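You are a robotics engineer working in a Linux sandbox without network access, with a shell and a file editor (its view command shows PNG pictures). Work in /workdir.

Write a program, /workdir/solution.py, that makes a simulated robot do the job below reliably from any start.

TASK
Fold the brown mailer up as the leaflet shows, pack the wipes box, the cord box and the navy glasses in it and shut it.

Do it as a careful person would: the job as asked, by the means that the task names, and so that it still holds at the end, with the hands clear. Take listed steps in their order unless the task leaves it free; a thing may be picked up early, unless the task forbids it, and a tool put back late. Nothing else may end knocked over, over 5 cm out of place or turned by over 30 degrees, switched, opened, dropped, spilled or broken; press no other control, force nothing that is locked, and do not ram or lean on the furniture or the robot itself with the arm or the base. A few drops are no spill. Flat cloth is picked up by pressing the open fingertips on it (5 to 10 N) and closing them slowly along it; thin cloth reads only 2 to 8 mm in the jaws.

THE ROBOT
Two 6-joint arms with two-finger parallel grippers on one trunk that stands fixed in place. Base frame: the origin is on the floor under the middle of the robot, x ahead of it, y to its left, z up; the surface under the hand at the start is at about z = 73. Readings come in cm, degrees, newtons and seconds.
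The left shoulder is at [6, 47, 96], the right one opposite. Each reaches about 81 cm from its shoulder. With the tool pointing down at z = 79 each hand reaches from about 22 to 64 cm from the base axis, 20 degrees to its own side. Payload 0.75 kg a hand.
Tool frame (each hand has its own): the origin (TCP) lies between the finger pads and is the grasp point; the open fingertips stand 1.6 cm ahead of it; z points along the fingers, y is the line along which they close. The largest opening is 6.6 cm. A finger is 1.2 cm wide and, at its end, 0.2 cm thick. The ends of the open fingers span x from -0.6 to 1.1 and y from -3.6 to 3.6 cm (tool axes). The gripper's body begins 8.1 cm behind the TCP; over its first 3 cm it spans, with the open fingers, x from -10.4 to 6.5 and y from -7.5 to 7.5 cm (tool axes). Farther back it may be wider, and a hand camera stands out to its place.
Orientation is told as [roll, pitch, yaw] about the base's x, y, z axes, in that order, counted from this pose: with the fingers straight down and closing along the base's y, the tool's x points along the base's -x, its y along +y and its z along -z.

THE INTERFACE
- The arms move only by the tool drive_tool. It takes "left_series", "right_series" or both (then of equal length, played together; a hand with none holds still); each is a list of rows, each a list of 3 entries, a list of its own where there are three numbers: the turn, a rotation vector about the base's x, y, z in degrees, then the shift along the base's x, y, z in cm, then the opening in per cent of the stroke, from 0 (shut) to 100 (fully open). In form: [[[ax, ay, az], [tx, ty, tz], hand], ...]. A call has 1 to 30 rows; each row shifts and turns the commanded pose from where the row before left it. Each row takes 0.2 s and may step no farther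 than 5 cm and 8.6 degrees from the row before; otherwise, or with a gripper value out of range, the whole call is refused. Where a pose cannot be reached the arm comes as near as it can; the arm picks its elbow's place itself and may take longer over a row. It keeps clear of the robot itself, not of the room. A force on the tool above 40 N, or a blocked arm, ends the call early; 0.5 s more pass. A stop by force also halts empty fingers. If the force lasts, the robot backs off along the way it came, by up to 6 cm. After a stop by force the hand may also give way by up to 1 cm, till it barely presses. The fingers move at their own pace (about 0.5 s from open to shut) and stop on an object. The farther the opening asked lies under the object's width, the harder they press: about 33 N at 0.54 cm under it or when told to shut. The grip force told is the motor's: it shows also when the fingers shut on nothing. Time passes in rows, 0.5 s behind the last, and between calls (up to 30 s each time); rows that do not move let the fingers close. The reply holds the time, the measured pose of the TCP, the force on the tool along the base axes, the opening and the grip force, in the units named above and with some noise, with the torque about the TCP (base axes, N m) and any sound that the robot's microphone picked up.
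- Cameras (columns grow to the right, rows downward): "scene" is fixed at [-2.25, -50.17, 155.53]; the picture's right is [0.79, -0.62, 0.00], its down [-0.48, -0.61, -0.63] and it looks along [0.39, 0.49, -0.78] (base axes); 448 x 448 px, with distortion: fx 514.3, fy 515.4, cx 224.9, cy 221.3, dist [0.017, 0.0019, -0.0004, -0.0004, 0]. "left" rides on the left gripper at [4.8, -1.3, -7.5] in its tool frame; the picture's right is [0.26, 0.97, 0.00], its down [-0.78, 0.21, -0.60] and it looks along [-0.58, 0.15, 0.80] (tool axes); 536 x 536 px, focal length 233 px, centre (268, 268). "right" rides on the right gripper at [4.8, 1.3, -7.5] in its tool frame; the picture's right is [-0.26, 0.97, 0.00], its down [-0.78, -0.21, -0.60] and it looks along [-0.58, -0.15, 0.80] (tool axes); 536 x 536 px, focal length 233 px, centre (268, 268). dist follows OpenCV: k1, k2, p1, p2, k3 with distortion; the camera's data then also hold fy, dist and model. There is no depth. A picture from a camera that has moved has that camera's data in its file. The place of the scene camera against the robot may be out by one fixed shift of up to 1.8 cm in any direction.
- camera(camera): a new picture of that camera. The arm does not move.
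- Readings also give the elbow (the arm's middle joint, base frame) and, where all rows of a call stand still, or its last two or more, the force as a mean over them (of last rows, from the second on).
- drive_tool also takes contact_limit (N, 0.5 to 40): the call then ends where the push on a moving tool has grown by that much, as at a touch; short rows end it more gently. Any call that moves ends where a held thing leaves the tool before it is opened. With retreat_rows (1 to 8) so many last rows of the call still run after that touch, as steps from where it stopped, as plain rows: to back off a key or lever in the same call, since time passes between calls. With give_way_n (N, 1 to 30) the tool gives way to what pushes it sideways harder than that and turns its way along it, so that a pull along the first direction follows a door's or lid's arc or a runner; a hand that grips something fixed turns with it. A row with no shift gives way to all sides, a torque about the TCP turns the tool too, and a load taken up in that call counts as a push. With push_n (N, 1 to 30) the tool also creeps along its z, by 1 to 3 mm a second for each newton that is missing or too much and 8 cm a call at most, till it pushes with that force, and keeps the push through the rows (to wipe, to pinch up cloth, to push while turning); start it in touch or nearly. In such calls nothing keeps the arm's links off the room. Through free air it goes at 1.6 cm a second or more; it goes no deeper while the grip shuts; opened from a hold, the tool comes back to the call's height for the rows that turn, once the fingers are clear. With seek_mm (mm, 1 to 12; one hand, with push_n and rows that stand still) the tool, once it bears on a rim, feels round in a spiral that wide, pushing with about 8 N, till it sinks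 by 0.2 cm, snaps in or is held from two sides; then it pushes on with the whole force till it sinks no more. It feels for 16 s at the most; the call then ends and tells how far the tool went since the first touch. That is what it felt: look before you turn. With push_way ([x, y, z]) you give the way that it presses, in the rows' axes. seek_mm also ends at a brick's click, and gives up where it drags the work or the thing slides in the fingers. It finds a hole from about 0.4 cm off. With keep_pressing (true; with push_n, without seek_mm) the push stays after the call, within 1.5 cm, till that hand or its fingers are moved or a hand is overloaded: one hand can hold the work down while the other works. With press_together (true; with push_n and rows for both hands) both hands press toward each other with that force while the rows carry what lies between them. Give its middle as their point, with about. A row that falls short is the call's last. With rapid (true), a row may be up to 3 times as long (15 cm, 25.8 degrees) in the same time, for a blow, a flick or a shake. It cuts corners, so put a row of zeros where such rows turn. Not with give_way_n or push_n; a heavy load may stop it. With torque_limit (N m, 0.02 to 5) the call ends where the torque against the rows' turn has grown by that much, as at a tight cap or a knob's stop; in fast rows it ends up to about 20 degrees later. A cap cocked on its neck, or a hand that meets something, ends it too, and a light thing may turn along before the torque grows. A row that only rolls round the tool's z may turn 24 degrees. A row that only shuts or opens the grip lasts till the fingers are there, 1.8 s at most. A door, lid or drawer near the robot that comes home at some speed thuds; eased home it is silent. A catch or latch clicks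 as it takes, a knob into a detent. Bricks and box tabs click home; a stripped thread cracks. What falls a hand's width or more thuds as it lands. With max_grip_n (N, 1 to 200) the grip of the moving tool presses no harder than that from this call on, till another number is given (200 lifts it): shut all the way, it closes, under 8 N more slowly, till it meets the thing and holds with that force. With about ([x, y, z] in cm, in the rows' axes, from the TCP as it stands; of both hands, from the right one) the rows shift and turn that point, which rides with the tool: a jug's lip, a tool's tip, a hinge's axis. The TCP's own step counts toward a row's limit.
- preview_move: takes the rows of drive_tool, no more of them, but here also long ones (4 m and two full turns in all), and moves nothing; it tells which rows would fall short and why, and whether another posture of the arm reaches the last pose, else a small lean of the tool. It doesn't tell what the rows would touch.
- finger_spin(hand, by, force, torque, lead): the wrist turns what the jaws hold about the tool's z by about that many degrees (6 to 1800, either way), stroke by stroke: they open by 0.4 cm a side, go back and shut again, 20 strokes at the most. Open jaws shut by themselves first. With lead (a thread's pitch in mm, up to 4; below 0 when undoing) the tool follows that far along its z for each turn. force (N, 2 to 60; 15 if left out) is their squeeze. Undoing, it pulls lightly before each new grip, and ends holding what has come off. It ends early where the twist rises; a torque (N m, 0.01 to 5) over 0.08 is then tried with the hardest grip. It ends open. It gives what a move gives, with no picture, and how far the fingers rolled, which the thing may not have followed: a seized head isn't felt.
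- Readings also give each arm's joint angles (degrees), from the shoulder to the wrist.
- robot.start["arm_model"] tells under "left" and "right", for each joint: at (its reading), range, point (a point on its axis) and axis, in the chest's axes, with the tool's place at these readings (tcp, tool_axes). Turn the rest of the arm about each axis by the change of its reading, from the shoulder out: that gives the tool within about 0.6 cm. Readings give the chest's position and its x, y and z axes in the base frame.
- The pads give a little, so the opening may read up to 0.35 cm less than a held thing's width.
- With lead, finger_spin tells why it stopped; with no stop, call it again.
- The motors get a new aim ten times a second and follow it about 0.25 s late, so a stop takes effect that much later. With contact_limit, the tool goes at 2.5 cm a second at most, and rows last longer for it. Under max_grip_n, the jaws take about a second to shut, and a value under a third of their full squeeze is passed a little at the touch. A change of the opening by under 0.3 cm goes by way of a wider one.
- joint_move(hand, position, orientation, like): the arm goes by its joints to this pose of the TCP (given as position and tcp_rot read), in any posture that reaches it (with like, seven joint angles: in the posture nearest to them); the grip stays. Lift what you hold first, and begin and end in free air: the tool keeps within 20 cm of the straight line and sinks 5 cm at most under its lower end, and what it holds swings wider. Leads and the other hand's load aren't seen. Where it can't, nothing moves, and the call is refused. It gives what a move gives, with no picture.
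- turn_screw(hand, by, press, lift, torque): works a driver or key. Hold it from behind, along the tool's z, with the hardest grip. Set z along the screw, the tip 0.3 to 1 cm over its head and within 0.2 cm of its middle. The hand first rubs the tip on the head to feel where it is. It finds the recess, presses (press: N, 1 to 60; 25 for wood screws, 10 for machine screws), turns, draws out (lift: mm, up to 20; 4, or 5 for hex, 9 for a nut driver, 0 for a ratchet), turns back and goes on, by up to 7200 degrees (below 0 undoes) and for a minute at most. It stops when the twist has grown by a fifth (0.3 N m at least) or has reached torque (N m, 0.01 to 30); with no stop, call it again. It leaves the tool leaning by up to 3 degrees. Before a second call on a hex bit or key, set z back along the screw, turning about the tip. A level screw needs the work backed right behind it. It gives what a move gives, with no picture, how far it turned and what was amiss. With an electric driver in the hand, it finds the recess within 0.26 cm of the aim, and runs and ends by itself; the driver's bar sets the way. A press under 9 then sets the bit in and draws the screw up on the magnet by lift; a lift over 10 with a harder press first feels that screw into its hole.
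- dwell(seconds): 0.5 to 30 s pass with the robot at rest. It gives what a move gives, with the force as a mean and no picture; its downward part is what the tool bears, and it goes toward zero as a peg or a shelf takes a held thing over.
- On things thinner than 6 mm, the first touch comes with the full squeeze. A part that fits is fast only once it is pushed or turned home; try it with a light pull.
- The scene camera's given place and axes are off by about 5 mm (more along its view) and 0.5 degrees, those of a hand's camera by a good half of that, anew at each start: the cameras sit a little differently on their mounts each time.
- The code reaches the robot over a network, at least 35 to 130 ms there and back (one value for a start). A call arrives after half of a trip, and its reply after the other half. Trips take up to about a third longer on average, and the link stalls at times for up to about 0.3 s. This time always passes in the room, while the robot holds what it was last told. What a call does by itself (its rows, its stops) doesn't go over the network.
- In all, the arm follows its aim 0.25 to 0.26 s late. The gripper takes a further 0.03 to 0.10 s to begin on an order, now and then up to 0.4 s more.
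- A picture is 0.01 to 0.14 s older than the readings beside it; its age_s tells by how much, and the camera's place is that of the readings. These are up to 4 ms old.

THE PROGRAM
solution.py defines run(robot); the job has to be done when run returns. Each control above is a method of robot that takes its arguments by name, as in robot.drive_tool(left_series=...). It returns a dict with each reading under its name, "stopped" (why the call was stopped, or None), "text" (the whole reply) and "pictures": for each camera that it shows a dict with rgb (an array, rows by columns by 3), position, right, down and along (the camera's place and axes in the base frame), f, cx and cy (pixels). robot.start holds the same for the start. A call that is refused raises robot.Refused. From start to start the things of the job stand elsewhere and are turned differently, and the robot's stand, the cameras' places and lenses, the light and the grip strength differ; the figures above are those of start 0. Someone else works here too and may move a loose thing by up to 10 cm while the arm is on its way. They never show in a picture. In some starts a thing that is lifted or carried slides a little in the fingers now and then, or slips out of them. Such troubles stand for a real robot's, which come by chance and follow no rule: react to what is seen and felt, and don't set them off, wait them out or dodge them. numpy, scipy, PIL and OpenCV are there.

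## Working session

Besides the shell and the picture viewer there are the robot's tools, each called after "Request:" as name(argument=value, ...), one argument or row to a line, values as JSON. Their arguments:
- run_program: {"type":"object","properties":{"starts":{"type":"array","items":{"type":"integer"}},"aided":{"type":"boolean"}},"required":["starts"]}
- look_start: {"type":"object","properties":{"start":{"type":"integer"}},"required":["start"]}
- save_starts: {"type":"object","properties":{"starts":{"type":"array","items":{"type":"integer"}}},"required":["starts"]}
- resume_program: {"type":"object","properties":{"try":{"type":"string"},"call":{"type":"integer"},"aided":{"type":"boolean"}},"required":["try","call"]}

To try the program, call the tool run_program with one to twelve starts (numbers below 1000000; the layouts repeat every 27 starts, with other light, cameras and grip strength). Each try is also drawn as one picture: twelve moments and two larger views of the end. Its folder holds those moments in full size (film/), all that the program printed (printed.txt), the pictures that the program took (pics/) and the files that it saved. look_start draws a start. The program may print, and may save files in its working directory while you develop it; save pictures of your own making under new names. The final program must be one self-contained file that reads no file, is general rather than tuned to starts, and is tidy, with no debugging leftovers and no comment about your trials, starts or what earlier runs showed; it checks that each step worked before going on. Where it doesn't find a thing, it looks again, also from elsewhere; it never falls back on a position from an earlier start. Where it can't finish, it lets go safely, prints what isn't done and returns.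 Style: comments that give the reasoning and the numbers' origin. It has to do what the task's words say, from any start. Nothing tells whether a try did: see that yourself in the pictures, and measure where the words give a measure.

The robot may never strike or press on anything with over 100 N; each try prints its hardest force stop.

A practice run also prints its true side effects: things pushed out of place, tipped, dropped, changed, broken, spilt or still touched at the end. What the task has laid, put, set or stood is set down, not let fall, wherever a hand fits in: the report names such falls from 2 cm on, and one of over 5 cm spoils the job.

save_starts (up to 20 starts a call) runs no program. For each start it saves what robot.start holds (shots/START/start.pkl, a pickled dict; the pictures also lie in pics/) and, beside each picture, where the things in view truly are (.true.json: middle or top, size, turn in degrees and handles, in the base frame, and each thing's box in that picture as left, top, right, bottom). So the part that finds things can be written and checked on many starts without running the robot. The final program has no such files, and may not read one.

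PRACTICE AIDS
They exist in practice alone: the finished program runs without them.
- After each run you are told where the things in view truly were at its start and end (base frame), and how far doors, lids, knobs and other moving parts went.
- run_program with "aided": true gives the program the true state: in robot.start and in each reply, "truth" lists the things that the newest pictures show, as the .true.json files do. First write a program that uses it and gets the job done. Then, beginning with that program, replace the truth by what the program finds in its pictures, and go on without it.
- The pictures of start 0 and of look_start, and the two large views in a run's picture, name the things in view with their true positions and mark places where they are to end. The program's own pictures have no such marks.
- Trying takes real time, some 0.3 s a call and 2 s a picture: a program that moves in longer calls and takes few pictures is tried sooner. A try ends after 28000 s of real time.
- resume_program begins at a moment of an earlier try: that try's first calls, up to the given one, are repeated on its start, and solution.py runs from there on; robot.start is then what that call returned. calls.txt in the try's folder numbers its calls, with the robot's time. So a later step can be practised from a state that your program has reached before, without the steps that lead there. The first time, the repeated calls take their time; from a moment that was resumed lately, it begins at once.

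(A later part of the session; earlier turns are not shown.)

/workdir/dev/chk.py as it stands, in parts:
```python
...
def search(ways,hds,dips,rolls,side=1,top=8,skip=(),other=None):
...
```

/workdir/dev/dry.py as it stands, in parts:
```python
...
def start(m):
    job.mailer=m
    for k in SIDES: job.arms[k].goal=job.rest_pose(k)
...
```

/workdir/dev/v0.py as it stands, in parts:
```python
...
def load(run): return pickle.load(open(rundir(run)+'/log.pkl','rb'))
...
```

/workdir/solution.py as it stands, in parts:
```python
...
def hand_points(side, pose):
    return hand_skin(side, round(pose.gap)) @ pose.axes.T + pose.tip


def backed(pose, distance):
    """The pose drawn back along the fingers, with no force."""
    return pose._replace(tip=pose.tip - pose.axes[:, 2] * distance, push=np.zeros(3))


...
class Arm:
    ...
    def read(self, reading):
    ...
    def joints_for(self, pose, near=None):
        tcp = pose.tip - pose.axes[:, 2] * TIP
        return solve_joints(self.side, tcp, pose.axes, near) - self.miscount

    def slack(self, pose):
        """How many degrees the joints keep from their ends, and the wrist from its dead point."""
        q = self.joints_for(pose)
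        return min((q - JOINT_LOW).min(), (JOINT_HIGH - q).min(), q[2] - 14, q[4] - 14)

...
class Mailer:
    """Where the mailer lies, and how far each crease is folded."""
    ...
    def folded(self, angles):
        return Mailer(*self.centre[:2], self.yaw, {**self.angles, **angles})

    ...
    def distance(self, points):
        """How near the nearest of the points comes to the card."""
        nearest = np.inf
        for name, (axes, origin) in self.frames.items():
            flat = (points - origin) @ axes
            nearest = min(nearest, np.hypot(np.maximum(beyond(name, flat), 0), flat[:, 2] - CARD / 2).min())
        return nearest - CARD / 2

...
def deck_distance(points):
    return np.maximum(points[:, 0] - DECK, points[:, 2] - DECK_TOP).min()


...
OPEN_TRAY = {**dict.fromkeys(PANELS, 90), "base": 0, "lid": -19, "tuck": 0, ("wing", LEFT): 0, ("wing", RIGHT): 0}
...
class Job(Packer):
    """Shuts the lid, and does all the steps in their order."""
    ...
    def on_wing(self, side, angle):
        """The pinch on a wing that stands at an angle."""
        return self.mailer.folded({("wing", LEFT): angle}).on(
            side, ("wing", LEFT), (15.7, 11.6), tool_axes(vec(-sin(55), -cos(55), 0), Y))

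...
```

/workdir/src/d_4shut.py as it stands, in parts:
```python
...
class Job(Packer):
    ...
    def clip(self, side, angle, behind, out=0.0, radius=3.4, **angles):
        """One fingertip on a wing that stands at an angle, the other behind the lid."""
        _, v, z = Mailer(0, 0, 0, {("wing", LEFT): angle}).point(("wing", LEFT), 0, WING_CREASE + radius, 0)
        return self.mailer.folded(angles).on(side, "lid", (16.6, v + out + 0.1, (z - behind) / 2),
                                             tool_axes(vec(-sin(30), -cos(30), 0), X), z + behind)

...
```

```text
truly, at the end (base frame, cm): brown mailer left wall top middle [39.8, 13.7, 79.4], turned to 94.3 degrees (shut 90.0, open 0.0); brown mailer right wall top middle [39.9, -5.4, 79.4], turned to 93.5 degrees (shut 90.0, open 0.0); brown mailer left outer wall middle [39.8, 14.0, 76.3], turned to 89.6 degrees (shut 90.0, open 0.0); brown mailer left lid wing middle [40.0, 12.6, 76.9], turned to 95.5 degrees (shut 90.0, open 0.0); brown mailer left inner wall middle [39.8, 13.3, 76.3], turned to 85.1 degrees (shut 90.0, open 0.0); brown mailer left front ear middle [36.7, 13.6, 76.3], turned to 89.5 degrees (shut 90.0, open 0.0); brown mailer right outer wall middle [39.9, -5.7, 76.3], turned to 89.6 degrees (shut 90.0, open 0.0); brown mailer right lid wing middle [40.1, -4.0, 77.0], turned to 103.0 degrees (shut 90.0, open 0.0); brown mailer right inner wall middle [39.9, -5.0, 76.3], turned to 85.8 degrees (shut 90.0, open 0.0); brown mailer right front ear middle [36.8, -5.4, 76.3], turned to 89.4 degrees (shut 90.0, open 0.0); brown mailer lid middle [39.9, 4.1, 79.2], turned to 91.4 degrees (shut 90.0, open 0.0); brown mailer back wall middle [45.0, 4.2, 76.3], turned to 91.2 degrees (shut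 90.0, open 0.0); brown mailer tuck flap middle [35.0, 4.1, 76.2], turned to 88.0 degrees (shut 90.0, open 0.0); brown mailer front wall middle [34.5, 4.1, 76.3], turned to 84.8 degrees (shut 90.0, open 0.0); leaflet middle [69.6, 15.3, 86.3], turned -84.0 degrees; blue tray middle [44.5, -40.0, 74.7], turned -90.0 degrees
truly, parts that move: brown mailer right lid wing turns from 90 (shut) to 0 (open) degrees: 0 at the start, 0 to 172 on the way, 103 at the end; navy glasses right temple turns from 88 (shut) to 0 (open) degrees: 87.6 at the start, 87.5 to 87.7 on the way, 87.6 at the end; navy glasses left temple turns from 85 (shut) to 0 (open) degrees: 85 at the start, 84.7 to 85 on the way, 85 at the end; brown mailer right back ear turns from 90 (shut) to 0 (open) degrees: 0 at the start, -75.9 to 160.7 on the way, 89.5 at the end; brown mailer right wall top turns from 90 (shut) to 0 (open) degrees: -0 at the start, -1.1 to 98.4 on the way, 93.5 at the end; brown mailer right outer wall turns from 90 (shut) to 0 (open) degrees: -0 at the start, -0.5 to 90.4 on the way, 89.6 at the end; brown mailer right inner wall turns from 90 (shut) to 0 (open) degrees: -0 at the start, -0 to 109.2 on the way, 85.8 at the end; brown mailer lid turns from 90 (shut) to 0 (open) degrees: -0 at the start, -46.1 to 91.5 on the way, 91.4 at the end
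The mailer is folded, packed and shut.

start 106: the program ran to its end; ended at 1205 s after 559 calls; force stops 0; side effects: none; picture: runs/086_start106/film.png
truly, at the start (base frame, cm): brown mailer middle [26.0, 4.2, 73.1], turned -114.0 degrees; wipes box middle [47.3, -28.1, 73.8], turned 171.0 degrees; brown mailer inside top [26.4, 4.1, 73.3], turned -114.0 degrees; cord box middle [53.1, 21.9, 73.8], turned -31.0 degrees; navy glasses middle [31.2, -30.2, 74.3], turned 1.0 degrees; brown mailer right lid wing middle [36.7, -12.4, 73.1], turned to 0.0 degrees (shut 90.0, open 0.0); navy glasses right temple middle [30.7, -29.4, 73.8], turned to 87.6 degrees (shut 88.0, open 0.0); navy glasses left temple middle [31.7, -29.3, 73.2], turned to 85.0 degrees (shut 85.0, open 0.0); brown mailer right back ear middle [28.8, -9.8, 73.1], turned to 0.0 degrees (shut 90.0, open 0.0); brown mailer left outer wall middle [31.2, 16.1, 73.1], turned to -0.0 degrees (shut 90.0, open 0.0); brown mailer left back ear middle [38.2, 11.7, 73.1], turned to 0.0 degrees (shut 90.0, open 0.0); brown mailer left wall top middle [32.6, 19.3, 73.1], turned to -0.0 degrees (shut 90.0, open 0.0); brown mailer left inner wall middle [34.0, 22.4, 73.1], turned to -0.0 degrees (shut 90.0, open 0.0); brown mailer left front ear middle [23.3, 18.2, 73.1], turned to -0.0 degrees (shut 90.0, open 0.0); brown mailer back wall middle [33.7, 0.9, 73.1], turned to -0.0 degrees (shut 90.0, open 0.0); brown mailer left lid wing middle [45.5, 7.7, 73.1], turned to 0.0 degrees (shut 90.0, open 0.0)
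truly, at the end (base frame, cm): brown mailer left wall top middle [38.9, 11.8, 79.4], turned to 94.9 degrees (shut 90.0, open 0.0); brown mailer right wall top middle [39.1, -7.3, 79.4], turned to 93.1 degrees (shut 90.0, open 0.0); brown mailer left outer wall middle [38.9, 12.1, 76.3], turned to 89.6 degrees (shut 90.0, open 0.0); brown mailer right outer wall middle [39.1, -7.6, 76.3], turned to 89.6 degrees (shut 90.0, open 0.0); brown mailer left lid wing middle [39.0, 10.6, 76.9], turned to 97.7 degrees (shut 90.0, open 0.0); brown mailer right lid wing middle [39.2, -6.0, 77.0], turned to 102.6 degrees (shut 90.0, open 0.0); brown mailer left inner wall middle [38.9, 11.4, 76.3], turned to 84.5 degrees (shut 90.0, open 0.0); brown mailer right inner wall middle [39.1, -6.9, 76.3], turned to 86.2 degrees (shut 90.0, open 0.0); brown mailer lid middle [39.0, 2.2, 79.2], turned to 91.4 degrees (shut 90.0, open 0.0); brown mailer back wall middle [44.1, 2.3, 76.3], turned to 91.2 degrees (shut 90.0, open 0.0); brown mailer tuck flap middle [34.1, 2.2, 76.2], turned to 88.1 degrees (shut 90.0, open 0.0); brown mailer front wall middle [33.7, 2.2, 76.3], turned to 87.9 degrees (shut 90.0, open 0.0); leaflet middle [70.6, 0.3, 86.3], turned -89.0 degrees; blue tray middle [44.5, -50.0, 74.7], turned -90.0 degrees; orange sunglasses middle [29.6, -49.9, 73.9], turned -87.0 degrees
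truly, parts that move: brown mailer right lid wing turns from 90 (shut) to 0 (open) degrees: 0 at the start, -0.1 to 172 on the way, 102.6 at the end; navy glasses right temple turns from 88 (shut) to 0 (open) degrees: 87.6 at the start, 87.4 to 87.7 on the way, 87.6 at the end; navy glasses left temple turns from 85 (shut) to 0 (open) degrees: 85 at the start, 84.6 to 85 on the way, 85 at the end; brown mailer right back ear turns from 90 (shut) to 0 (open) degrees: 0 at the start, -76.7 to 161.1 on the way, 89.5 at the end; brown mailer left outer wall turns from 90 (shut) to 0 (open) degrees: -0 at the start, -0.1 to 90.3 on the way, 89.6 at the end; brown mailer left back ear turns from 90 (shut) to 0 (open) degrees: 0 at the start, -76.7 to 163.5 on the way, 89.5 at the end; brown mailer left wall top turns from 90 (shut) to 0 (open) degrees: -0 at the start, -0 to 98.5 on the way, 94.9 at the end; brown mailer left inner wall turns from 90 (shut) to 0 (open) degrees: -0 at the start, -0 to 109.4 on the way, 84.5 at the end
The mailer is folded, packed and shut.

start 107: the program ran to its end; ended at 1308 s after 612 calls; force stops 0; side effects: none; picture: runs/086_start107/film.png
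truly, at the start (base frame, cm): brown mailer middle [33.1, -8.8, 73.1], turned -95.0 degrees; wipes box middle [58.1, -27.2, 73.8], turned -100.0 degrees; brown mailer inside top [33.5, -8.8, 73.3], turned -95.0 degrees; cord box middle [51.7, 14.1, 73.8], turned 41.0 degrees; navy glasses middle [41.6, -34.7, 74.3], turned 26.0 degrees; navy glasses right temple middle [40.8, -34.2, 73.8], turned to 87.6 degrees (shut 88.0, open 0.0); navy glasses left temple middle [41.6, -33.7, 73.2], turned to 85.0 degrees (shut 85.0, open 0.0); brown mailer left outer wall middle [34.4, 4.2, 73.1], turned to -0.0 degrees (shut 90.0, open 0.0); brown mailer left wall top middle [34.7, 7.6, 73.1], turned to -0.0 degrees (shut 90.0, open 0.0); brown mailer left inner wall middle [35.0, 11.0, 73.1], turned to -0.0 degrees (shut 90.0, open 0.0); brown mailer left back ear middle [42.4, 2.2, 73.1], turned to 0.0 degrees (shut 90.0, open 0.0); brown mailer left front ear middle [26.1, 3.7, 73.1], turned to -0.0 degrees (shut 90.0, open 0.0); brown mailer right inner wall middle [31.3, -28.6, 73.1], turned to -0.0 degrees (shut 90.0, open 0.0); brown mailer right back ear middle [40.2, -21.2, 73.1], turned to 0.0 degrees (shut 90.0, open 0.0); brown mailer right wall top middle [31.6, -25.2, 73.1], turned to -0.0 degrees (shut 90.0, open 0.0); brown mailer right lid wing middle [48.5, -21.3, 73.1], turned to 0.0 degrees (shut 90.0, open 0.0)
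truly, at the end (base frame, cm): brown mailer left wall top middle [39.9, 9.1, 79.4], turned to 94.0 degrees (shut 90.0, open 0.0); brown mailer right wall top middle [40.7, -9.9, 79.4], turned to 93.6 degrees (shut 90.0, open 0.0); brown mailer left outer wall middle [39.9, 9.5, 76.3], turned to 89.6 degrees (shut 90.0, open 0.0); brown mailer right outer wall middle [40.8, -10.2, 76.3], turned to 89.6 degrees (shut 90.0, open 0.0); brown mailer left lid wing middle [40.1, 8.0, 76.9], turned to 96.8 degrees (shut 90.0, open 0.0); brown mailer right lid wing middle [40.8, -8.5, 77.0], turned to 103.0 degrees (shut 90.0, open 0.0); brown mailer left inner wall middle [39.9, 8.8, 76.3], turned to 85.3 degrees (shut 90.0, open 0.0); brown mailer right front ear middle [37.6, -10.0, 76.3], turned to 89.4 degrees (shut 90.0, open 0.0); brown mailer right inner wall middle [40.7, -9.5, 76.3], turned to 85.7 degrees (shut 90.0, open 0.0); brown mailer left front ear middle [36.8, 9.0, 76.3], turned to 89.4 degrees (shut 90.0, open 0.0); brown mailer lid middle [40.4, -0.4, 79.2], turned to 91.4 degrees (shut 90.0, open 0.0); brown mailer back wall middle [45.4, -0.2, 76.3], turned to 91.2 degrees (shut 90.0, open 0.0); brown mailer tuck flap middle [35.4, -0.6, 76.2], turned to 88.0 degrees (shut 90.0, open 0.0); brown mailer front wall middle [34.9, -0.6, 76.3], turned to 84.8 degrees (shut 90.0, open 0.0); leaflet middle [73.8, 1.4, 86.3], turned -88.0 degrees; orange sunglasses middle [34.6, -54.9, 73.9], turned -87.0 degrees
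truly, parts that move: navy glasses right temple turns from 88 (shut) to 0 (open) degrees: 87.6 at the start, 87.5 to 87.7 on the way, 87.6 at the end; navy glasses left temple turns from 85 (shut) to 0 (open) degrees: 85 at the start, 84.7 to 85 on the way, 85 at the end; brown mailer left outer wall turns from 90 (shut) to 0 (open) degrees: -0 at the start, -0.1 to 90 on the way, 89.6 at the end; brown mailer left wall top turns from 90 (shut) to 0 (open) degrees: -0 at the start, -1.2 to 98.7 on the way, 94 at the end; brown mailer left inner wall turns from 90 (shut) to 0 (open) degrees: -0 at the start, -0 to 109.9 on the way, 85.3 at the end; brown mailer left back ear turns from 90 (shut) to 0 (open) degrees: 0 at the start, -75.4 to 159.7 on the way, 89.5 at the end; brown mailer left front ear turns from 90 (shut) to 0 (open) degrees: -0 at the start, -76.1 to 172 on the way, 89.4 at the end; brown mailer right inner wall turns from 90 (shut) to 0 (open) degrees: -0 at the start, -0.1 to 109.5 on the way, 85.7 at the end
The mailer is folded, packed and shut.

start 108: the program ran to its end; ended at 1211 s after 584 calls; force stops 0; side effects: none; picture: runs/086_start108/film.png
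truly, at the start (base frame, cm): brown mailer middle [28.3, -6.7, 73.1], turned -79.0 degrees; wipes box middle [59.6, -16.7, 73.8], turned 110.0 degrees; brown mailer inside top [28.7, -6.6, 73.3], turned -79.0 degrees; cord box middle [47.1, 19.2, 73.8], turned -152.0 degrees; navy glasses middle [34.8, -34.4, 74.3], turned 35.0 degrees; navy glasses right temple middle [33.9, -34.0, 73.8], turned to 87.6 degrees (shut 88.0, open 0.0); navy glasses left temple middle [34.7, -33.4, 73.2], turned to 85.0 degrees (shut 85.0, open 0.0); brown mailer right inner wall middle [32.1, -26.2, 73.1], turned to -0.0 degrees (shut 90.0, open 0.0); blue tray middle [49.5, -55.0, 74.7], turned -90.0 degrees; brown mailer left back ear middle [34.1, 6.4, 73.1], turned to 0.0 degrees (shut 90.0, open 0.0); orange sunglasses middle [34.6, -54.9, 73.9], turned -87.0 degrees; brown mailer left lid wing middle [42.4, 7.2, 73.1], turned to 0.0 degrees (shut 90.0, open 0.0); brown mailer left outer wall middle [25.9, 6.1, 73.1], turned to -0.0 degrees (shut 90.0, open 0.0); brown mailer left wall top middle [25.2, 9.5, 73.1], turned to -0.0 degrees (shut 90.0, open 0.0); brown mailer right wall top middle [31.4, -22.9, 73.1], turned to -0.0 degrees (shut 90.0, open 0.0); brown mailer left inner wall middle [24.6, 12.9, 73.1], turned to -0.0 degrees (shut 90.0, open 0.0)
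truly, at the end (base frame, cm): brown mailer right wall top middle [41.2, -8.2, 79.4], turned to 94.0 degrees (shut 90.0, open 0.0); brown mailer left wall top middle [39.4, 10.8, 79.4], turned to 93.3 degrees (shut 90.0, open 0.0); brown mailer right outer wall middle [41.2, -8.5, 76.3], turned to 89.6 degrees (shut 90.0, open 0.0); brown mailer right front ear middle [38.0, -8.5, 76.4], turned to 89.6 degrees (shut 90.0, open 0.0); brown mailer right lid wing middle [41.2, -6.8, 77.0], turned to 102.9 degrees (shut 90.0, open 0.0); brown mailer right inner wall middle [41.1, -7.8, 76.3], turned to 85.4 degrees (shut 90.0, open 0.0); brown mailer left outer wall middle [39.4, 11.1, 76.3], turned to 89.6 degrees (shut 90.0, open 0.0); brown mailer left lid wing middle [39.7, 9.7, 76.9], turned to 96.3 degrees (shut 90.0, open 0.0); brown mailer left inner wall middle [39.5, 10.4, 76.3], turned to 86.0 degrees (shut 90.0, open 0.0); brown mailer left front ear middle [36.3, 10.5, 76.4], turned to 89.5 degrees (shut 90.0, open 0.0); brown mailer lid middle [40.3, 1.3, 79.2], turned to 91.4 degrees (shut 90.0, open 0.0); brown mailer tuck flap middle [35.4, 0.9, 76.2], turned to 88.0 degrees (shut 90.0, open 0.0); brown mailer front wall middle [34.9, 0.8, 76.3], turned to 84.7 degrees (shut 90.0, open 0.0); brown mailer back wall middle [45.4, 1.8, 76.3], turned to 91.2 degrees (shut 90.0, open 0.0); leaflet middle [76.5, 1.7, 86.3], turned -90.0 degrees; sun stick middle [26.3, -51.5, 74.2], turned -94.0 degrees
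truly, parts that move: navy glasses right temple turns from 88 (shut) to 0 (open) degrees: 87.6 at the start, 87.5 to 87.7 on the way, 87.6 at the end; navy glasses left temple turns from 85 (shut) to 0 (open) degrees: 85 at the start, 84.7 to 85 on the way, 85 at the end; brown mailer right inner wall turns from 90 (shut) to 0 (open) degrees: -0 at the start, -0 to 109.7 on the way, 85.4 at the end; brown mailer left back ear turns from 90 (shut) to 0 (open) degrees: 0 at the start, -73.9 to 165.5 on the way, 89.5 at the end; brown mailer left lid wing turns from 90 (shut) to 0 (open) degrees: 0 at the start, 0 to 172 on the way, 96.3 at the end; brown mailer left outer wall turns from 90 (shut) to 0 (open) degrees: -0 at the start, -0.1 to 90.4 on the way, 89.6 at the end; brown mailer left wall top turns from 90 (shut) to 0 (open) degrees: -0 at the start, -0.7 to 99 on the way, 93.3 at the end; brown mailer right wall top turns from 90 (shut) to 0 (open) degrees: -0 at the start, -1 to 98.3 on the way, 94 at the end
The mailer is folded, packed and shut.

start 109: the program ran to its end; ended at 1228 s after 598 calls; force stops 0; side effects: none; picture: runs/086_start109/film.png
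truly, at the start (base frame, cm): brown mailer middle [31.5, 7.3, 73.1], turned -117.0 degrees; wipes box middle [56.3, -20.2, 73.8], turned 22.0 degrees; brown mailer inside top [31.9, 7.1, 73.3], turned -117.0 degrees; cord box middle [53.8, 30.1, 73.8], turned 8.0 degrees; navy glasses middle [35.1, -21.1, 74.3], turned -18.0 degrees; navy glasses right temple middle [34.9, -20.1, 73.8], turned to 87.6 degrees (shut 88.0, open 0.0); brown mailer right back ear middle [33.4, -6.9, 73.1], turned to 0.0 degrees (shut 90.0, open 0.0); brown mailer right lid wing middle [41.1, -10.0, 73.1], turned to 0.0 degrees (shut 90.0, open 0.0); navy glasses left temple middle [35.8, -20.3, 73.2], turned to 85.0 degrees (shut 85.0, open 0.0); brown mailer right wall top middle [24.0, -7.4, 73.1], turned to -0.0 degrees (shut 90.0, open 0.0); brown mailer right inner wall middle [22.5, -10.4, 73.1], turned to -0.0 degrees (shut 90.0, open 0.0); brown mailer right outer wall middle [25.6, -4.3, 73.1], turned to -0.0 degrees (shut 90.0, open 0.0); brown mailer back wall middle [38.9, 3.5, 73.1], turned to -0.0 degrees (shut 90.0, open 0.0); brown mailer lid middle [46.2, -0.2, 73.1], turned to -0.0 degrees (shut 90.0, open 0.0); brown mailer right front ear middle [18.9, 0.5, 73.1], turned to -0.0 degrees (shut 90.0, open 0.0); brown mailer left front ear middle [29.6, 21.5, 73.1], turned to -0.0 degrees (shut 90.0, open 0.0)
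truly, at the end (base frame, cm): brown mailer right wall top middle [40.3, -5.8, 79.4], turned to 91.6 degrees (shut 90.0, open 0.0); brown mailer left wall top middle [40.1, 13.3, 79.4], turned to 91.6 degrees (shut 90.0, open 0.0); brown mailer left outer wall middle [40.1, 13.6, 76.3], turned to 89.6 degrees (shut 90.0, open 0.0); brown mailer right outer wall middle [40.3, -6.1, 76.3], turned to 89.6 degrees (shut 90.0, open 0.0); brown mailer left lid wing middle [40.2, 12.2, 76.9], turned to 95.3 degrees (shut 90.0, open 0.0); brown mailer right lid wing middle [40.4, -4.4, 77.0], turned to 103.0 degrees (shut 90.0, open 0.0); brown mailer right front ear middle [37.1, -5.8, 76.4], turned to 89.4 degrees (shut 90.0, open 0.0); brown mailer right inner wall middle [40.3, -5.4, 76.4], turned to 87.7 degrees (shut 90.0, open 0.0); brown mailer left inner wall middle [40.1, 12.9, 76.4], turned to 87.7 degrees (shut 90.0, open 0.0); brown mailer left front ear middle [36.9, 13.2, 76.4], turned to 89.7 degrees (shut 90.0, open 0.0); brown mailer lid middle [40.2, 3.8, 79.2], turned to 91.4 degrees (shut 90.0, open 0.0); brown mailer tuck flap middle [35.3, 3.7, 76.2], turned to 88.0 degrees (shut 90.0, open 0.0); brown mailer front wall middle [34.7, 3.7, 76.3], turned to 84.2 degrees (shut 90.0, open 0.0); brown mailer back wall middle [45.3, 3.8, 76.3], turned to 91.2 degrees (shut 90.0, open 0.0); orange sunglasses middle [34.6, -39.9, 73.9], turned -87.0 degrees; sun stick middle [26.3, -36.5, 74.2], turned -94.0 degrees
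truly, parts that move: navy glasses right temple turns from 88 (shut) to 0 (open) degrees: 87.6 at the start, 87.4 to 87.7 on the way, 87.6 at the end; brown mailer right back ear turns from 90 (shut) to 0 (open) degrees: 0 at the start, -51.8 to 158.7 on the way, 89.5 at the end; brown mailer right lid wing turns from 90 (shut) to 0 (open) degrees: 0 at the start, 0 to 172 on the way, 103 at the end; navy glasses left temple turns from 85 (shut) to 0 (open) degrees: 85 at the start, 84.6 to 85 on the way, 85 at the end; brown mailer right wall top turns from 90 (shut) to 0 (open) degrees: -0 at the start, -0.9 to 99.1 on the way, 91.6 at the end; brown mailer right inner wall turns from 90 (shut) to 0 (open) degrees: -0 at the start, -0.2 to 109.6 on the way, 87.7 at the end; brown mailer right outer wall turns from 90 (shut) to 0 (open) degrees: -0 at the start, -0.9 to 90.4 on the way, 89.6 at the end; brown mailer back wall turns from 90 (shut) to 0 (open) degrees: -0 at the start, -0 to 162 on the way, 91.2 at the end
The mailer is folded, packed and shut.

start 110: the program ran to its end; ended at 1216 s after 568 calls; force stops 0; side effects: none; picture: runs/086_start110/film.png
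truly, at the start (base frame, cm): brown mailer middle [30.1, 3.9, 73.1], turned -81.0 degrees; wipes box middle [48.2, -18.4, 73.8], turned -102.0 degrees; brown mailer inside top [30.5, 4.0, 73.3], turned -81.0 degrees; cord box middle [51.4, 30.1, 73.8], turned -49.0 degrees; navy glasses middle [32.1, -28.5, 74.3], turned 28.0 degrees; brown mailer right inner wall middle [33.3, -15.7, 73.1], turned to -0.0 degrees (shut 90.0, open 0.0); brown mailer right wall top middle [32.7, -12.4, 73.1], turned to -0.0 degrees (shut 90.0, open 0.0); brown mailer right outer wall middle [32.1, -8.9, 73.1], turned to -0.0 degrees (shut 90.0, open 0.0); brown mailer right back ear middle [40.0, -6.4, 73.1], turned to 0.0 degrees (shut 90.0, open 0.0); navy glasses right temple middle [31.2, -28.0, 73.8], turned to 87.6 degrees (shut 88.0, open 0.0); navy glasses left temple middle [32.0, -27.5, 73.2], turned to 85.0 degrees (shut 85.0, open 0.0); brown mailer right lid wing middle [48.0, -4.3, 73.1], turned to 0.0 degrees (shut 90.0, open 0.0); brown mailer right front ear middle [23.9, -9.0, 73.1], turned to -0.0 degrees (shut 90.0, open 0.0); brown mailer back wall middle [38.3, 5.3, 73.1], turned to -0.0 degrees (shut 90.0, open 0.0); brown mailer left back ear middle [36.2, 16.8, 73.1], turned to 0.0 degrees (shut 90.0, open 0.0); brown mailer left outer wall middle [28.0, 16.7, 73.1], turned to -0.0 degrees (shut 90.0, open 0.0)
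truly, at the end (base frame, cm): brown mailer right wall top middle [40.7, -3.4, 79.4], turned to 91.3 degrees (shut 90.0, open 0.0); brown mailer left wall top middle [40.6, 15.6, 79.4], turned to 94.8 degrees (shut 90.0, open 0.0); brown mailer right outer wall middle [40.7, -3.8, 76.3], turned to 89.6 degrees (shut 90.0, open 0.0); brown mailer left outer wall middle [40.6, 16.0, 76.3], turned to 89.6 degrees (shut 90.0, open 0.0); brown mailer left lid wing middle [40.7, 14.6, 76.9], turned to 95.4 degrees (shut 90.0, open 0.0); brown mailer right lid wing middle [40.8, -2.1, 77.0], turned to 103.0 degrees (shut 90.0, open 0.0); brown mailer right inner wall middle [40.7, -3.0, 76.4], turned to 88.1 degrees (shut 90.0, open 0.0); brown mailer left inner wall middle [40.6, 15.2, 76.3], turned to 84.5 degrees (shut 90.0, open 0.0); brown mailer lid middle [40.7, 6.1, 79.2], turned to 91.4 degrees (shut 90.0, open 0.0); brown mailer front wall middle [35.4, 6.1, 76.3], turned to 87.7 degrees (shut 90.0, open 0.0); brown mailer tuck flap middle [35.7, 6.1, 76.2], turned to 88.1 degrees (shut 90.0, open 0.0); brown mailer back wall middle [45.7, 6.1, 76.3], turned to 91.2 degrees (shut 90.0, open 0.0); sun stick middle [26.3, -41.5, 74.2], turned -94.0 degrees; orange sunglasses middle [34.6, -44.9, 73.9], turned -87.0 degrees; blue tray middle [49.5, -45.0, 74.7], turned -90.0 degrees; leaflet middle [76.9, 8.2, 86.3], turned -90.0 degrees
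truly, parts that move: brown mailer right inner wall turns from 90 (shut) to 0 (open) degrees: -0 at the start, -0.4 to 109.4 on the way, 88.1 at the end; brown mailer right wall top turns from 90 (shut) to 0 (open) degrees: -0 at the start, -1 to 98.9 on the way, 91.3 at the end; brown mailer right outer wall turns from 90 (shut) to 0 (open) degrees: -0 at the start, -0.1 to 90.4 on the way, 89.6 at the end; brown mailer right back ear turns from 90 (shut) to 0 (open) degrees: 0 at the start, -75.5 to 161.6 on the way, 89.5 at the end; navy glasses right temple turns from 88 (shut) to 0 (open) degrees: 87.6 at the start, 87.5 to 87.6 on the way, 87.6 at the end; navy glasses left temple turns from 85 (shut) to 0 (open) degrees: 85 at the start, 84.7 to 85 on the way, 85 at the end; brown mailer right lid wing turns from 90 (shut) to 0 (open) degrees: 0 at the start, -0.2 to 172 on the way, 103 at the end; brown mailer right front ear turns from 90 (shut) to 0 (open) degrees: -0 at the start, -76.4 to 172 on the way, 89.4 at the end
The mailer is folded, packed and shut.

start 111: the program ran to its end; ended at 1189 s after 567 calls; force stops 0; side effects: none; picture: runs/086_start111/film.png
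truly, at the start (base frame, cm): brown mailer middle [27.5, -12.6, 73.1], turned -57.0 degrees; wipes box middle [51.7, -40.2, 73.8], turned -166.0 degrees; brown mailer inside top [27.8, -12.4, 73.3], turned -57.0 degrees; cord box middle [39.5, 16.8, 73.8], turned 77.0 degrees; navy glasses middle [34.6, -40.8, 74.3], turned -25.0 degrees; brown mailer left back ear middle [28.0, 1.7, 73.1], turned to 0.0 degrees (shut 90.0, open 0.0); brown mailer left outer wall middle [20.4, -1.7, 73.1], turned to -0.0 degrees (shut 90.0, open 0.0); brown mailer back wall middle [34.5, -8.1, 73.1], turned to -0.0 degrees (shut 90.0, open 0.0); brown mailer left lid wing middle [35.3, 5.5, 73.1], turned to 0.0 degrees (shut 90.0, open 0.0); brown mailer left wall top middle [18.5, 1.2, 73.1], turned to -0.0 degrees (shut 90.0, open 0.0); brown mailer lid middle [41.3, -3.7, 73.1], turned to -0.0 degrees (shut 90.0, open 0.0); brown mailer left inner wall middle [16.7, 4.1, 73.1], turned to -0.0 degrees (shut 90.0, open 0.0); brown mailer front wall middle [20.5, -17.1, 73.1], turned to 0.0 degrees (shut 90.0, open 0.0); brown mailer tuck flap middle [47.8, 0.5, 73.1], turned to -0.0 degrees (shut 90.0, open 0.0); brown mailer right back ear middle [40.7, -18.1, 73.1], turned to 0.0 degrees (shut 90.0, open 0.0); brown mailer right lid wing middle [47.3, -13.0, 73.1], turned to 0.0 degrees (shut 90.0, open 0.0)
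truly, at the end (base frame, cm): brown mailer left wall top middle [39.6, 3.7, 79.4], turned to 94.3 degrees (shut 90.0, open 0.0); brown mailer right wall top middle [40.0, -15.4, 79.4], turned to 93.5 degrees (shut 90.0, open 0.0); brown mailer left outer wall middle [39.6, 4.0, 76.3], turned to 89.6 degrees (shut 90.0, open 0.0); brown mailer left lid wing middle [39.8, 2.8, 76.9], turned to 92.6 degrees (shut 90.0, open 0.0); brown mailer right outer wall middle [40.0, -15.7, 76.3], turned to 89.6 degrees (shut 90.0, open 0.0); brown mailer left inner wall middle [39.6, 3.3, 76.3], turned to 85.1 degrees (shut 90.0, open 0.0); brown mailer right lid wing middle [40.1, -14.0, 77.0], turned to 103.0 degrees (shut 90.0, open 0.0); brown mailer left front ear middle [36.5, 3.6, 76.3], turned to 89.5 degrees (shut 90.0, open 0.0); brown mailer right front ear middle [36.9, -15.4, 76.3], turned to 89.4 degrees (shut 90.0, open 0.0); brown mailer right inner wall middle [40.0, -15.0, 76.3], turned to 85.8 degrees (shut 90.0, open 0.0); brown mailer lid middle [39.8, -5.8, 79.2], turned to 91.4 degrees (shut 90.0, open 0.0); brown mailer back wall middle [44.9, -5.7, 76.3], turned to 91.2 degrees (shut 90.0, open 0.0); brown mailer tuck flap middle [34.9, -6.0, 76.2], turned to 88.1 degrees (shut 90.0, open 0.0); brown mailer front wall middle [34.4, -6.0, 76.3], turned to 85.9 degrees (shut 90.0, open 0.0); leaflet middle [71.4, -14.1, 86.3], turned -91.0 degrees; blue tray middle [44.5, -60.0, 74.7], turned -90.0 degrees
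truly, parts that move: brown mailer left back ear turns from 90 (shut) to 0 (open) degrees: 0 at the start, -76 to 157.9 on the way, 89.5 at the end; brown mailer left outer wall turns from 90 (shut) to 0 (open) degrees: -0 at the start, -0.3 to 90.4 on the way, 89.6 at the end; brown mailer back wall turns from 90 (shut) to 0 (open) degrees: -0 at the start, -0 to 162.1 on the way, 91.2 at the end; brown mailer left lid wing turns from 90 (shut) to 0 (open) degrees: 0 at the start, -0.3 to 172 on the way, 92.6 at the end; brown mailer left wall top turns from 90 (shut) to 0 (open) degrees: -0 at the start, -1.2 to 98.8 on the way, 94.3 at the end; brown mailer lid turns from 90 (shut) to 0 (open) degrees: -0 at the start, -48.1 to 91.5 on the way, 91.4 at the end; brown mailer left inner wall turns from 90 (shut) to 0 (open) degrees: -0 at the start, -0 to 109.3 on the way, 85.1 at the end; brown mailer front wall turns from 90 (shut) to 0 (open) degrees: 0 at the start, 0 to 160.8 on the way, 85.9 at the end
The mailer is folded, packed and shut.
```

View /workdir/runs/086_start105/film.png

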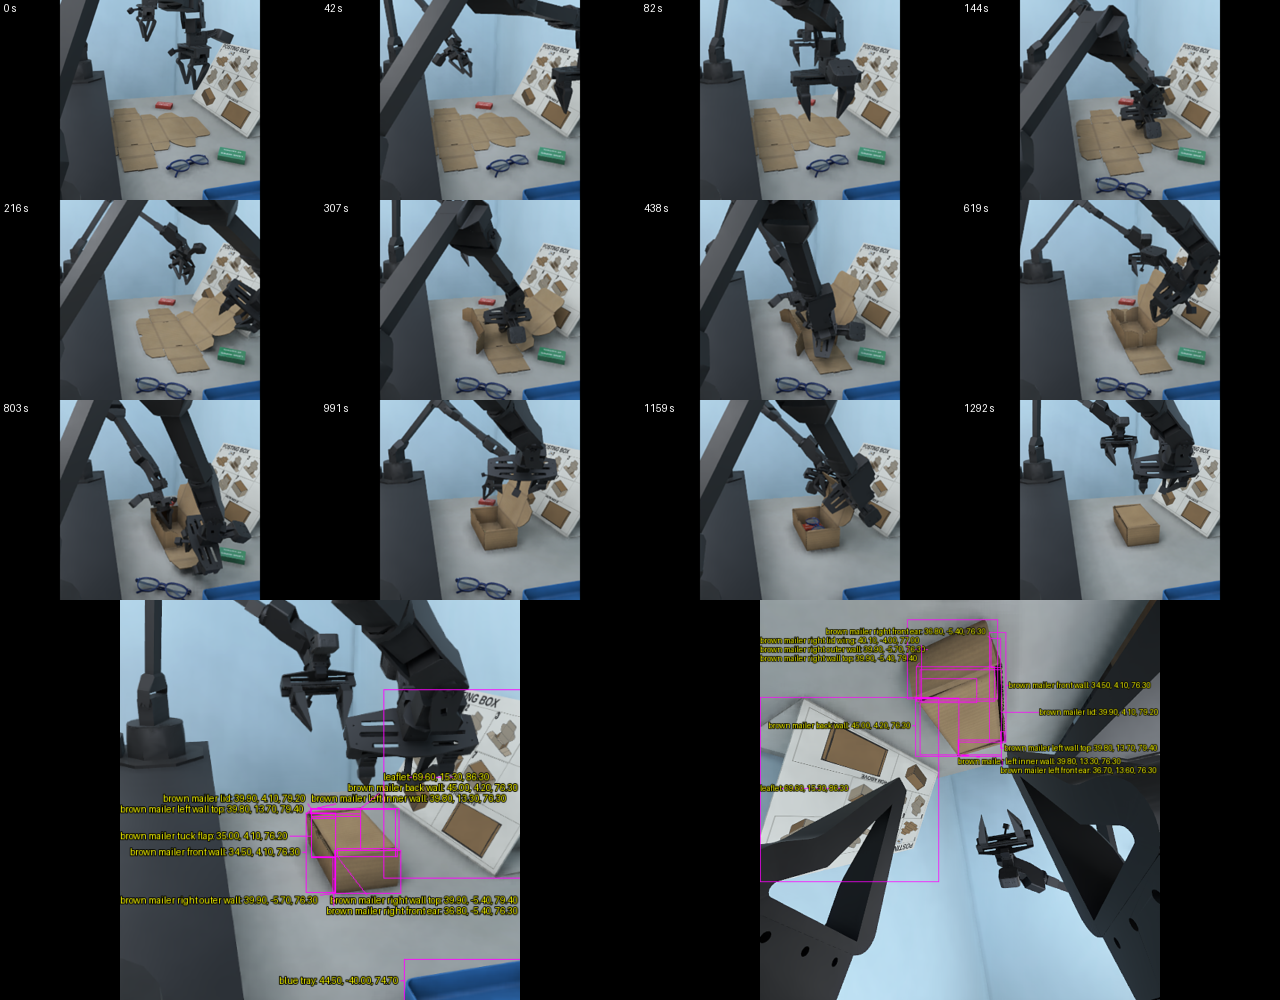

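```bash
cd /workdir; cp solution.py out/solution_086.py; cp -r src out/src_086; ls runs/086_start105 runs/086_start105/film; ls runs/086_start105/pics | tail -30 | tr '\n' ' '; tail -25 runs/086_start105/calls.txt | cut -c1-250; grep -il thud runs/086_*/calls.txt
```

```text
runs/086_start105:
calls.txt
film
film.png
pics
printed.txt
solution.py

runs/086_start105/film:
00_0s.png
01_42s.png
02_82s.png
03_144s.png
04_216s.png
05_307s.png
06_438s.png
07_619s.png
08_803s.png
09_991s.png
10_1159s.png
11_1292s.png
616_right.json 616_right.png 640_left.json 640_left.png 641_right.json 641_right.png 643_left.json 643_left.png 644_right.json 644_right.png 670_left.json 670_left.png 671_right.json 671_right.png 673_left.json 673_left.png 674_right.json 674_right.png 679_left.json 679_left.png 680_right.json 680_right.png 691_left.json 691_left.png 692_right.json 692_right.png 694_left.json 694_left.png 695_right.json 695_right.png 613 1250.8 s camera
614 1250.9 s camera
615 1253.1 s drive_tool
616 1253.2 s camera
617 1253.3 s camera
618 1259.4 s drive_tool
619 1260.3 s drive_tool
620 1261.0 s drive_tool
621 1262.7 s drive_tool
622 1262.8 s camera
623 1262.9 s camera
624 1267.9 s drive_tool
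625 1268.7 s drive_tool
626 1274.1 s drive_tool
627 1278.3 s drive_tool
628 1281.1 s drive_tool
629 1282.9 s drive_tool
630 1284.7 s drive_tool
631 1286.7 s drive_tool
632 1289.7 s drive_tool
633 1289.8 s camera
634 1289.9 s camera
635 1292.2 s drive_tool
636 1292.3 s camera
637 1292.4 s camera
```

```bash
cd /workdir; cat > dev/inside.py <<'E'
import glob,sys,cv2,numpy as np,json
out=[]
for d in sorted(glob.glob(f'/workdir/runs/{sys.argv[1]}_*')):
    best=None
    for f in sorted(glob.glob(d+'/pics/*.png'))[-26:]:
        im=cv2.imread(f); b,g,r=np.log(im.astype(float)+4).transpose(2,0,1)
        G=(g-r>0.3)&(g-b>0.05); R=(r-g>0.55)&(abs(g-b)<0.3)
        s=min(G.sum(),R.sum())
        if best is None or s>best[0]: best=s,f,im,np.argwhere(G|R).mean(0) if s else (268,268)
    s,f,im,c=best; y,x=np.clip(np.int32(c),160,376)
    t=im[y-160:y+160,x-160:x+160].copy(); cv2.putText(t,d[-3:]+' '+f.split('/')[-1][:5],(4,16),0,0.55,(0,255,255),2); out.append(t)
while len(out)%4: out.append(0*out[0])
cv2.imwrite('/workdir/out/inside_%s.png'%sys.argv[1],np.vstack([np.hstack(out[i:i+4]) for i in range(0,len(out),4)]))
E
python3 dev/inside.py 086; grep -v 'drive_tool$\|camera$' runs/086_*/calls.txt | cut -c1-200 | head -30
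```

```text
(no output)
```

View /workdir/out/inside_086.png

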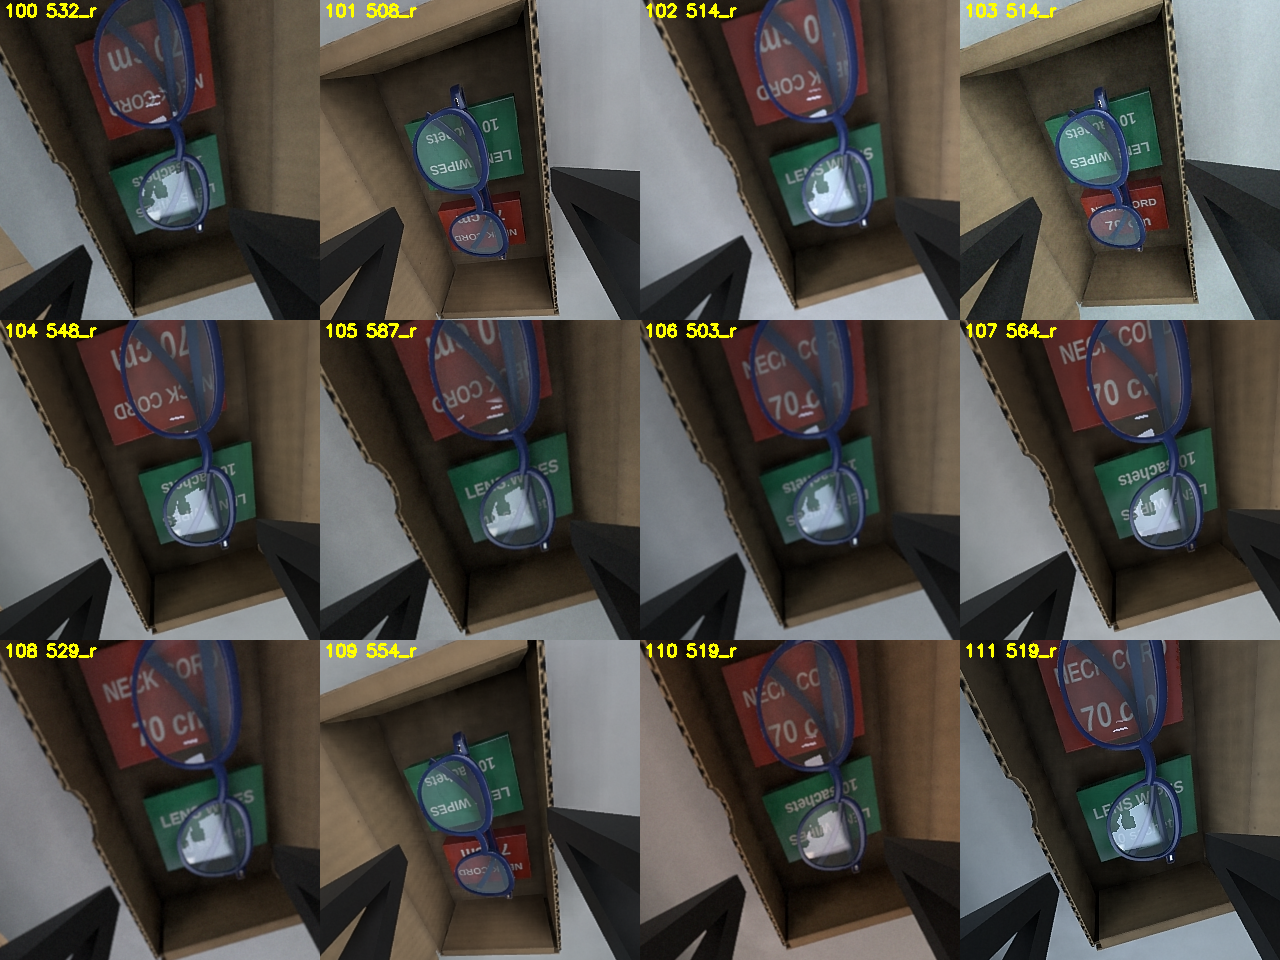

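```bash
cd /workdir; cat dev/jb.py | head -30; cat dev/e55.py; cat > dev/s41.py <<'E'
import pickle,glob
exec(open('/workdir/solution.py').read())
class R: start=pickle.load(open(sorted(glob.glob('/workdir/shots/*/start.pkl'))[0],'rb'))
j=Job(R)
for x in (38,40.5):
  for y in (-8,0,8):
    for lid in (15,24,30):
        j.mailer=Mailer(x,y,0,{**OPEN_TRAY,'lid':lid,'tuck':56,('wing',1):96,('wing',-1):103})
        o=''
        for a in (103,92):
            p=j.on_wing(-1,a)._replace(gap=3.5)
            o+=f" | {a}: slack {j.arms[-1].slack(p):.0f} {j.arms[-1].slack(backed(p,7)):.0f} deck {deck_distance(hand_points(-1,p)):.1f} {deck_distance(hand_points(-1,backed(p,7))):.1f} card {[round(float(j.mailer.folded({('wing',-1):a}).distance(hand_points(-1,backed(p,d)))),1) for d in (0,3,7)]}"
        print(x,y,lid,o,j.arms[-1].joints_for(p).round())
E
python3 dev/s41.py
```

```text
# offline job from a saved state
import sys
ARGV=sys.argv; sys.argv=['x','0']
exec(open('/workdir/dev/v0.py').read())
_s,_t=spot_thing,track
src=open('/workdir/dev/dry2.py').read(); exec(src[:src.index('job=Job(None)')])
sys.argv=ARGV
def job_at(R,n):
    global job
    A,M,T,F,G,P,O=pickle.loads(zlib.decompress(R.S[n])); j=job=Job(None)
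    for k in A: j.arms[k].miscount=A[k]['miscount']; j.arms[k].goal=Pose(*A[k]['goal'])
    j.mailer=j.seen=Mailer(*M); j.__dict__.update(O); j.places={t:Place(*P[t.name]) for t in THINGS if t.name in P}
    if G: j.ground=Ground.__new__(Ground); j.ground.__dict__.update(G)
    return j
def map_of(j,extra=None):
    g=j.ground; im=np.zeros(g.table.shape+(3,)); im[g.table]=150
    if extra is not None: im[extra]+=(0,50,50)
    im[g.clutter]=(255,0,255); im[g.cover(j.mailer.corners())]=(160,110,60)
    for t,p in j.places.items(): im[g.cover([corners_of(t,p)])]={WIPES:(0,200,0),CORD:(220,0,0),GLASSES:(0,0,220)}[t]
    return cv2.resize(im[::-1,::-1],None,fx=2,fy=2,interpolation=0)
def main(job,resumed):
    if not resumed: return job.do()
    job.straighten(LEFT,CORD)
    job.spot=(41.5,4); job.realign()
    job.spot=(38.5,0); job.realign()
38 -8 15  | 103: slack 36 43 deck 7.5 5.9 card [0.0, 0.3, 1.8] | 92: slack 30 36 deck 7.5 5.4 card [0.9, 1.1, 2.6] [ 62.  24. 120. -82.  44. 132.]
38 -8 24  | 103: slack 28 32 deck 5.1 2.8 card [0.0, 0.3, 1.8] | 92: slack 28 33 deck 5.2 2.5 card [0.9, 1.1, 2.6] [ 65.  28. 123. -94.  52. 147.]
38 -8 30  | 103: slack 20 23 deck 3.7 2.2 card [0.0, 0.3, 1.8] | 92: slack 21 24 deck 3.8 1.7 card [0.9, 1.1, 2.6] [ 67.  32. 123. -99.  59. 154.]
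38 0 15  | 103: slack 34 40 deck 7.5 5.9 card [0.0, 0.3, 1.8] | 92: slack 35 41 deck 7.5 5.4 card [0.9, 1.1, 2.6] [ 67.  33. 103. -71.  49. 121.]
38 0 24  | 103: slack 30 36 deck 5.1 2.8 card [0.0, 0.3, 1.8] | 92: slack 34 41 deck 5.2 2.5 card [0.9, 1.1, 2.6] [ 70.  36. 105. -82.  55. 134.]
38 0 30  | 103: slack 27 32 deck 3.7 2.2 card [0.0, 0.3, 1.8] | 92: slack 30 35 deck 3.8 1.7 card [0.9, 1.1, 2.6] [ 72.  40. 105. -88.  60. 142.]
38 8 15  | 103: slack 22 27 deck 7.5 5.9 card [0.0, 0.3, 1.8] | 92: slack 26 34 deck 7.5 5.4 card [0.9, 1.1, 2.6] [ 70.  44.  81. -61.  56. 110.]
38 8 24  | 103: slack 19 24 deck 5.1 2.8 card [0.0, 0.3, 1.8] | 92: slack 24 30 deck 5.2 2.5 card [0.9, 1.1, 2.6] [ 73.  46.  83. -73.  60. 122.]
38 8 30  | 103: slack 17 21 deck 3.7 2.2 card [0.0, 0.3, 1.8] | 92: slack 21 26 deck 3.8 1.7 card [0.9, 1.1, 2.6] [ 75.  49.  84. -80.  63. 128.]
40.5 -8 15  | 103: slack 34 41 deck 8.7 6.6 card [0.0, 0.3, 1.8] | 92: slack 28 34 deck 8.8 6.1 card [0.9, 1.1, 2.6] [ 58.  25. 118. -83.  42. 129.]
40.5 -8 24  | 103: slack 30 33 deck 6.4 5.3 card [0.0, 0.3, 1.8] | 92: slack 30 34 deck 6.5 4.8 card [0.9, 1.1, 2.6] [ 61.  30. 120. -96.  50. 145.]
40.5 -8 30  | 103: slack 21 24 deck 3.9 3.7 card [0.0, 0.3, 1.8] | 92: slack 22 24 deck 4.1 4.1 card [0.9, 1.1, 2.6] [  63.   33.  121. -101.   57.  153.]
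40.5 0 15  | 103: slack 32 39 deck 8.7 6.6 card [0.0, 0.3, 1.8] | 92: slack 33 39 deck 8.8 6.1 card [0.9, 1.1, 2.6] [ 64.  34. 100. -71.  47. 118.]
40.5 0 24  | 103: slack 29 35 deck 6.4 5.3 card [0.0, 0.3, 1.8] | 92: slack 33 40 deck 6.5 4.8 card [0.9, 1.1, 2.6] [ 67.  37. 102. -84.  53. 133.]
40.5 0 30  | 103: slack 26 32 deck 3.9 3.7 card [0.0, 0.3, 1.8] | 92: slack 30 36 deck 4.1 4.1 card [0.9, 1.1, 2.6] [ 68.  40. 103. -90.  58. 140.]
40.5 8 15  | 103: slack 20 26 deck 8.7 6.6 card [0.0, 0.3, 1.8] | 92: slack 25 32 deck 8.8 6.1 card [0.9, 1.1, 2.6] [ 68.  45.  78. -61.  55. 107.]
40.5 8 24  | 103: slack 18 23 deck 6.4 5.3 card [0.0, 0.3, 1.8] | 92: slack 22 29 deck 6.5 4.8 card [0.9, 1.1, 2.6] [ 70.  48.  81. -74.  58. 119.]
40.5 8 30  | 103: slack 16 20 deck 3.9 3.7 card [0.0, 0.3, 1.8] | 92: slack 20 26 deck 4.1 4.1 card [0.9, 1.1, 2.6] [ 72.  50.  81. -81.  61. 126.]
```

```bash
cd /workdir; python3 - <<'E'
import glob,re
out=[]
for f in sorted(glob.glob('runs/08[345]*/rep.txt')):
    st={}; cur=None
    for l in open(f):
        if '== ' in l:
            if cur: out.append(f"{cur[0]}{cur[1]}>{cur[2]}>{st.get(cur[0])}")
            m=re.search(r"right_wall\(-?1, '(\w)",l); cur=[m[1],st.get(m[1]),None] if m else None
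        if '|' in l:
            st.update(re.findall(r'(\w+)=(-?\d+)',l.split('|')[-1]))
        if cur and 'pushed' in l: cur[2]=st.get(cur[0])
print(sorted(set(out)))
E
grep -h -o 'wR=[0-9]*' runs/08[0-5]*/rep.txt | sort | uniq -c | sort -k2 -t= -n | awk '{printf "%s:%s ",$2,$1}'
```

```text
['b75>89>89', 'b76>88>88', 'b76>89>89', 'b77>88>88', 'b77>89>89', 'b78>89>89', 'b79>89>89', 'b80>88>88', 'b80>89>89', 'f69>86>86', 'f70>87>87', 'f71>87>87', 'f71>88>88', 'f72>87>87', 'f72>88>88', 'f73>86>86', 'f73>87>87', 'f73>88>88', 'f74>87>87', 'f74>89>89', 'f75>86>86', 'f75>87>87']
wR=:2 wR=0:8 wR=2:2 wR=6:2 wR=7:1 wR=8:5 wR=9:2 wR=44:11 wR=45:24 wR=93:2 wR=95:1 wR=96:1 wR=97:2 wR=98:2 wR=99:2 wR=100:4 wR=101:3 wR=102:5 wR=103:39 wR=104:4 wR=106:2 wR=107:2 wR=108:3 wR=172:35 
```

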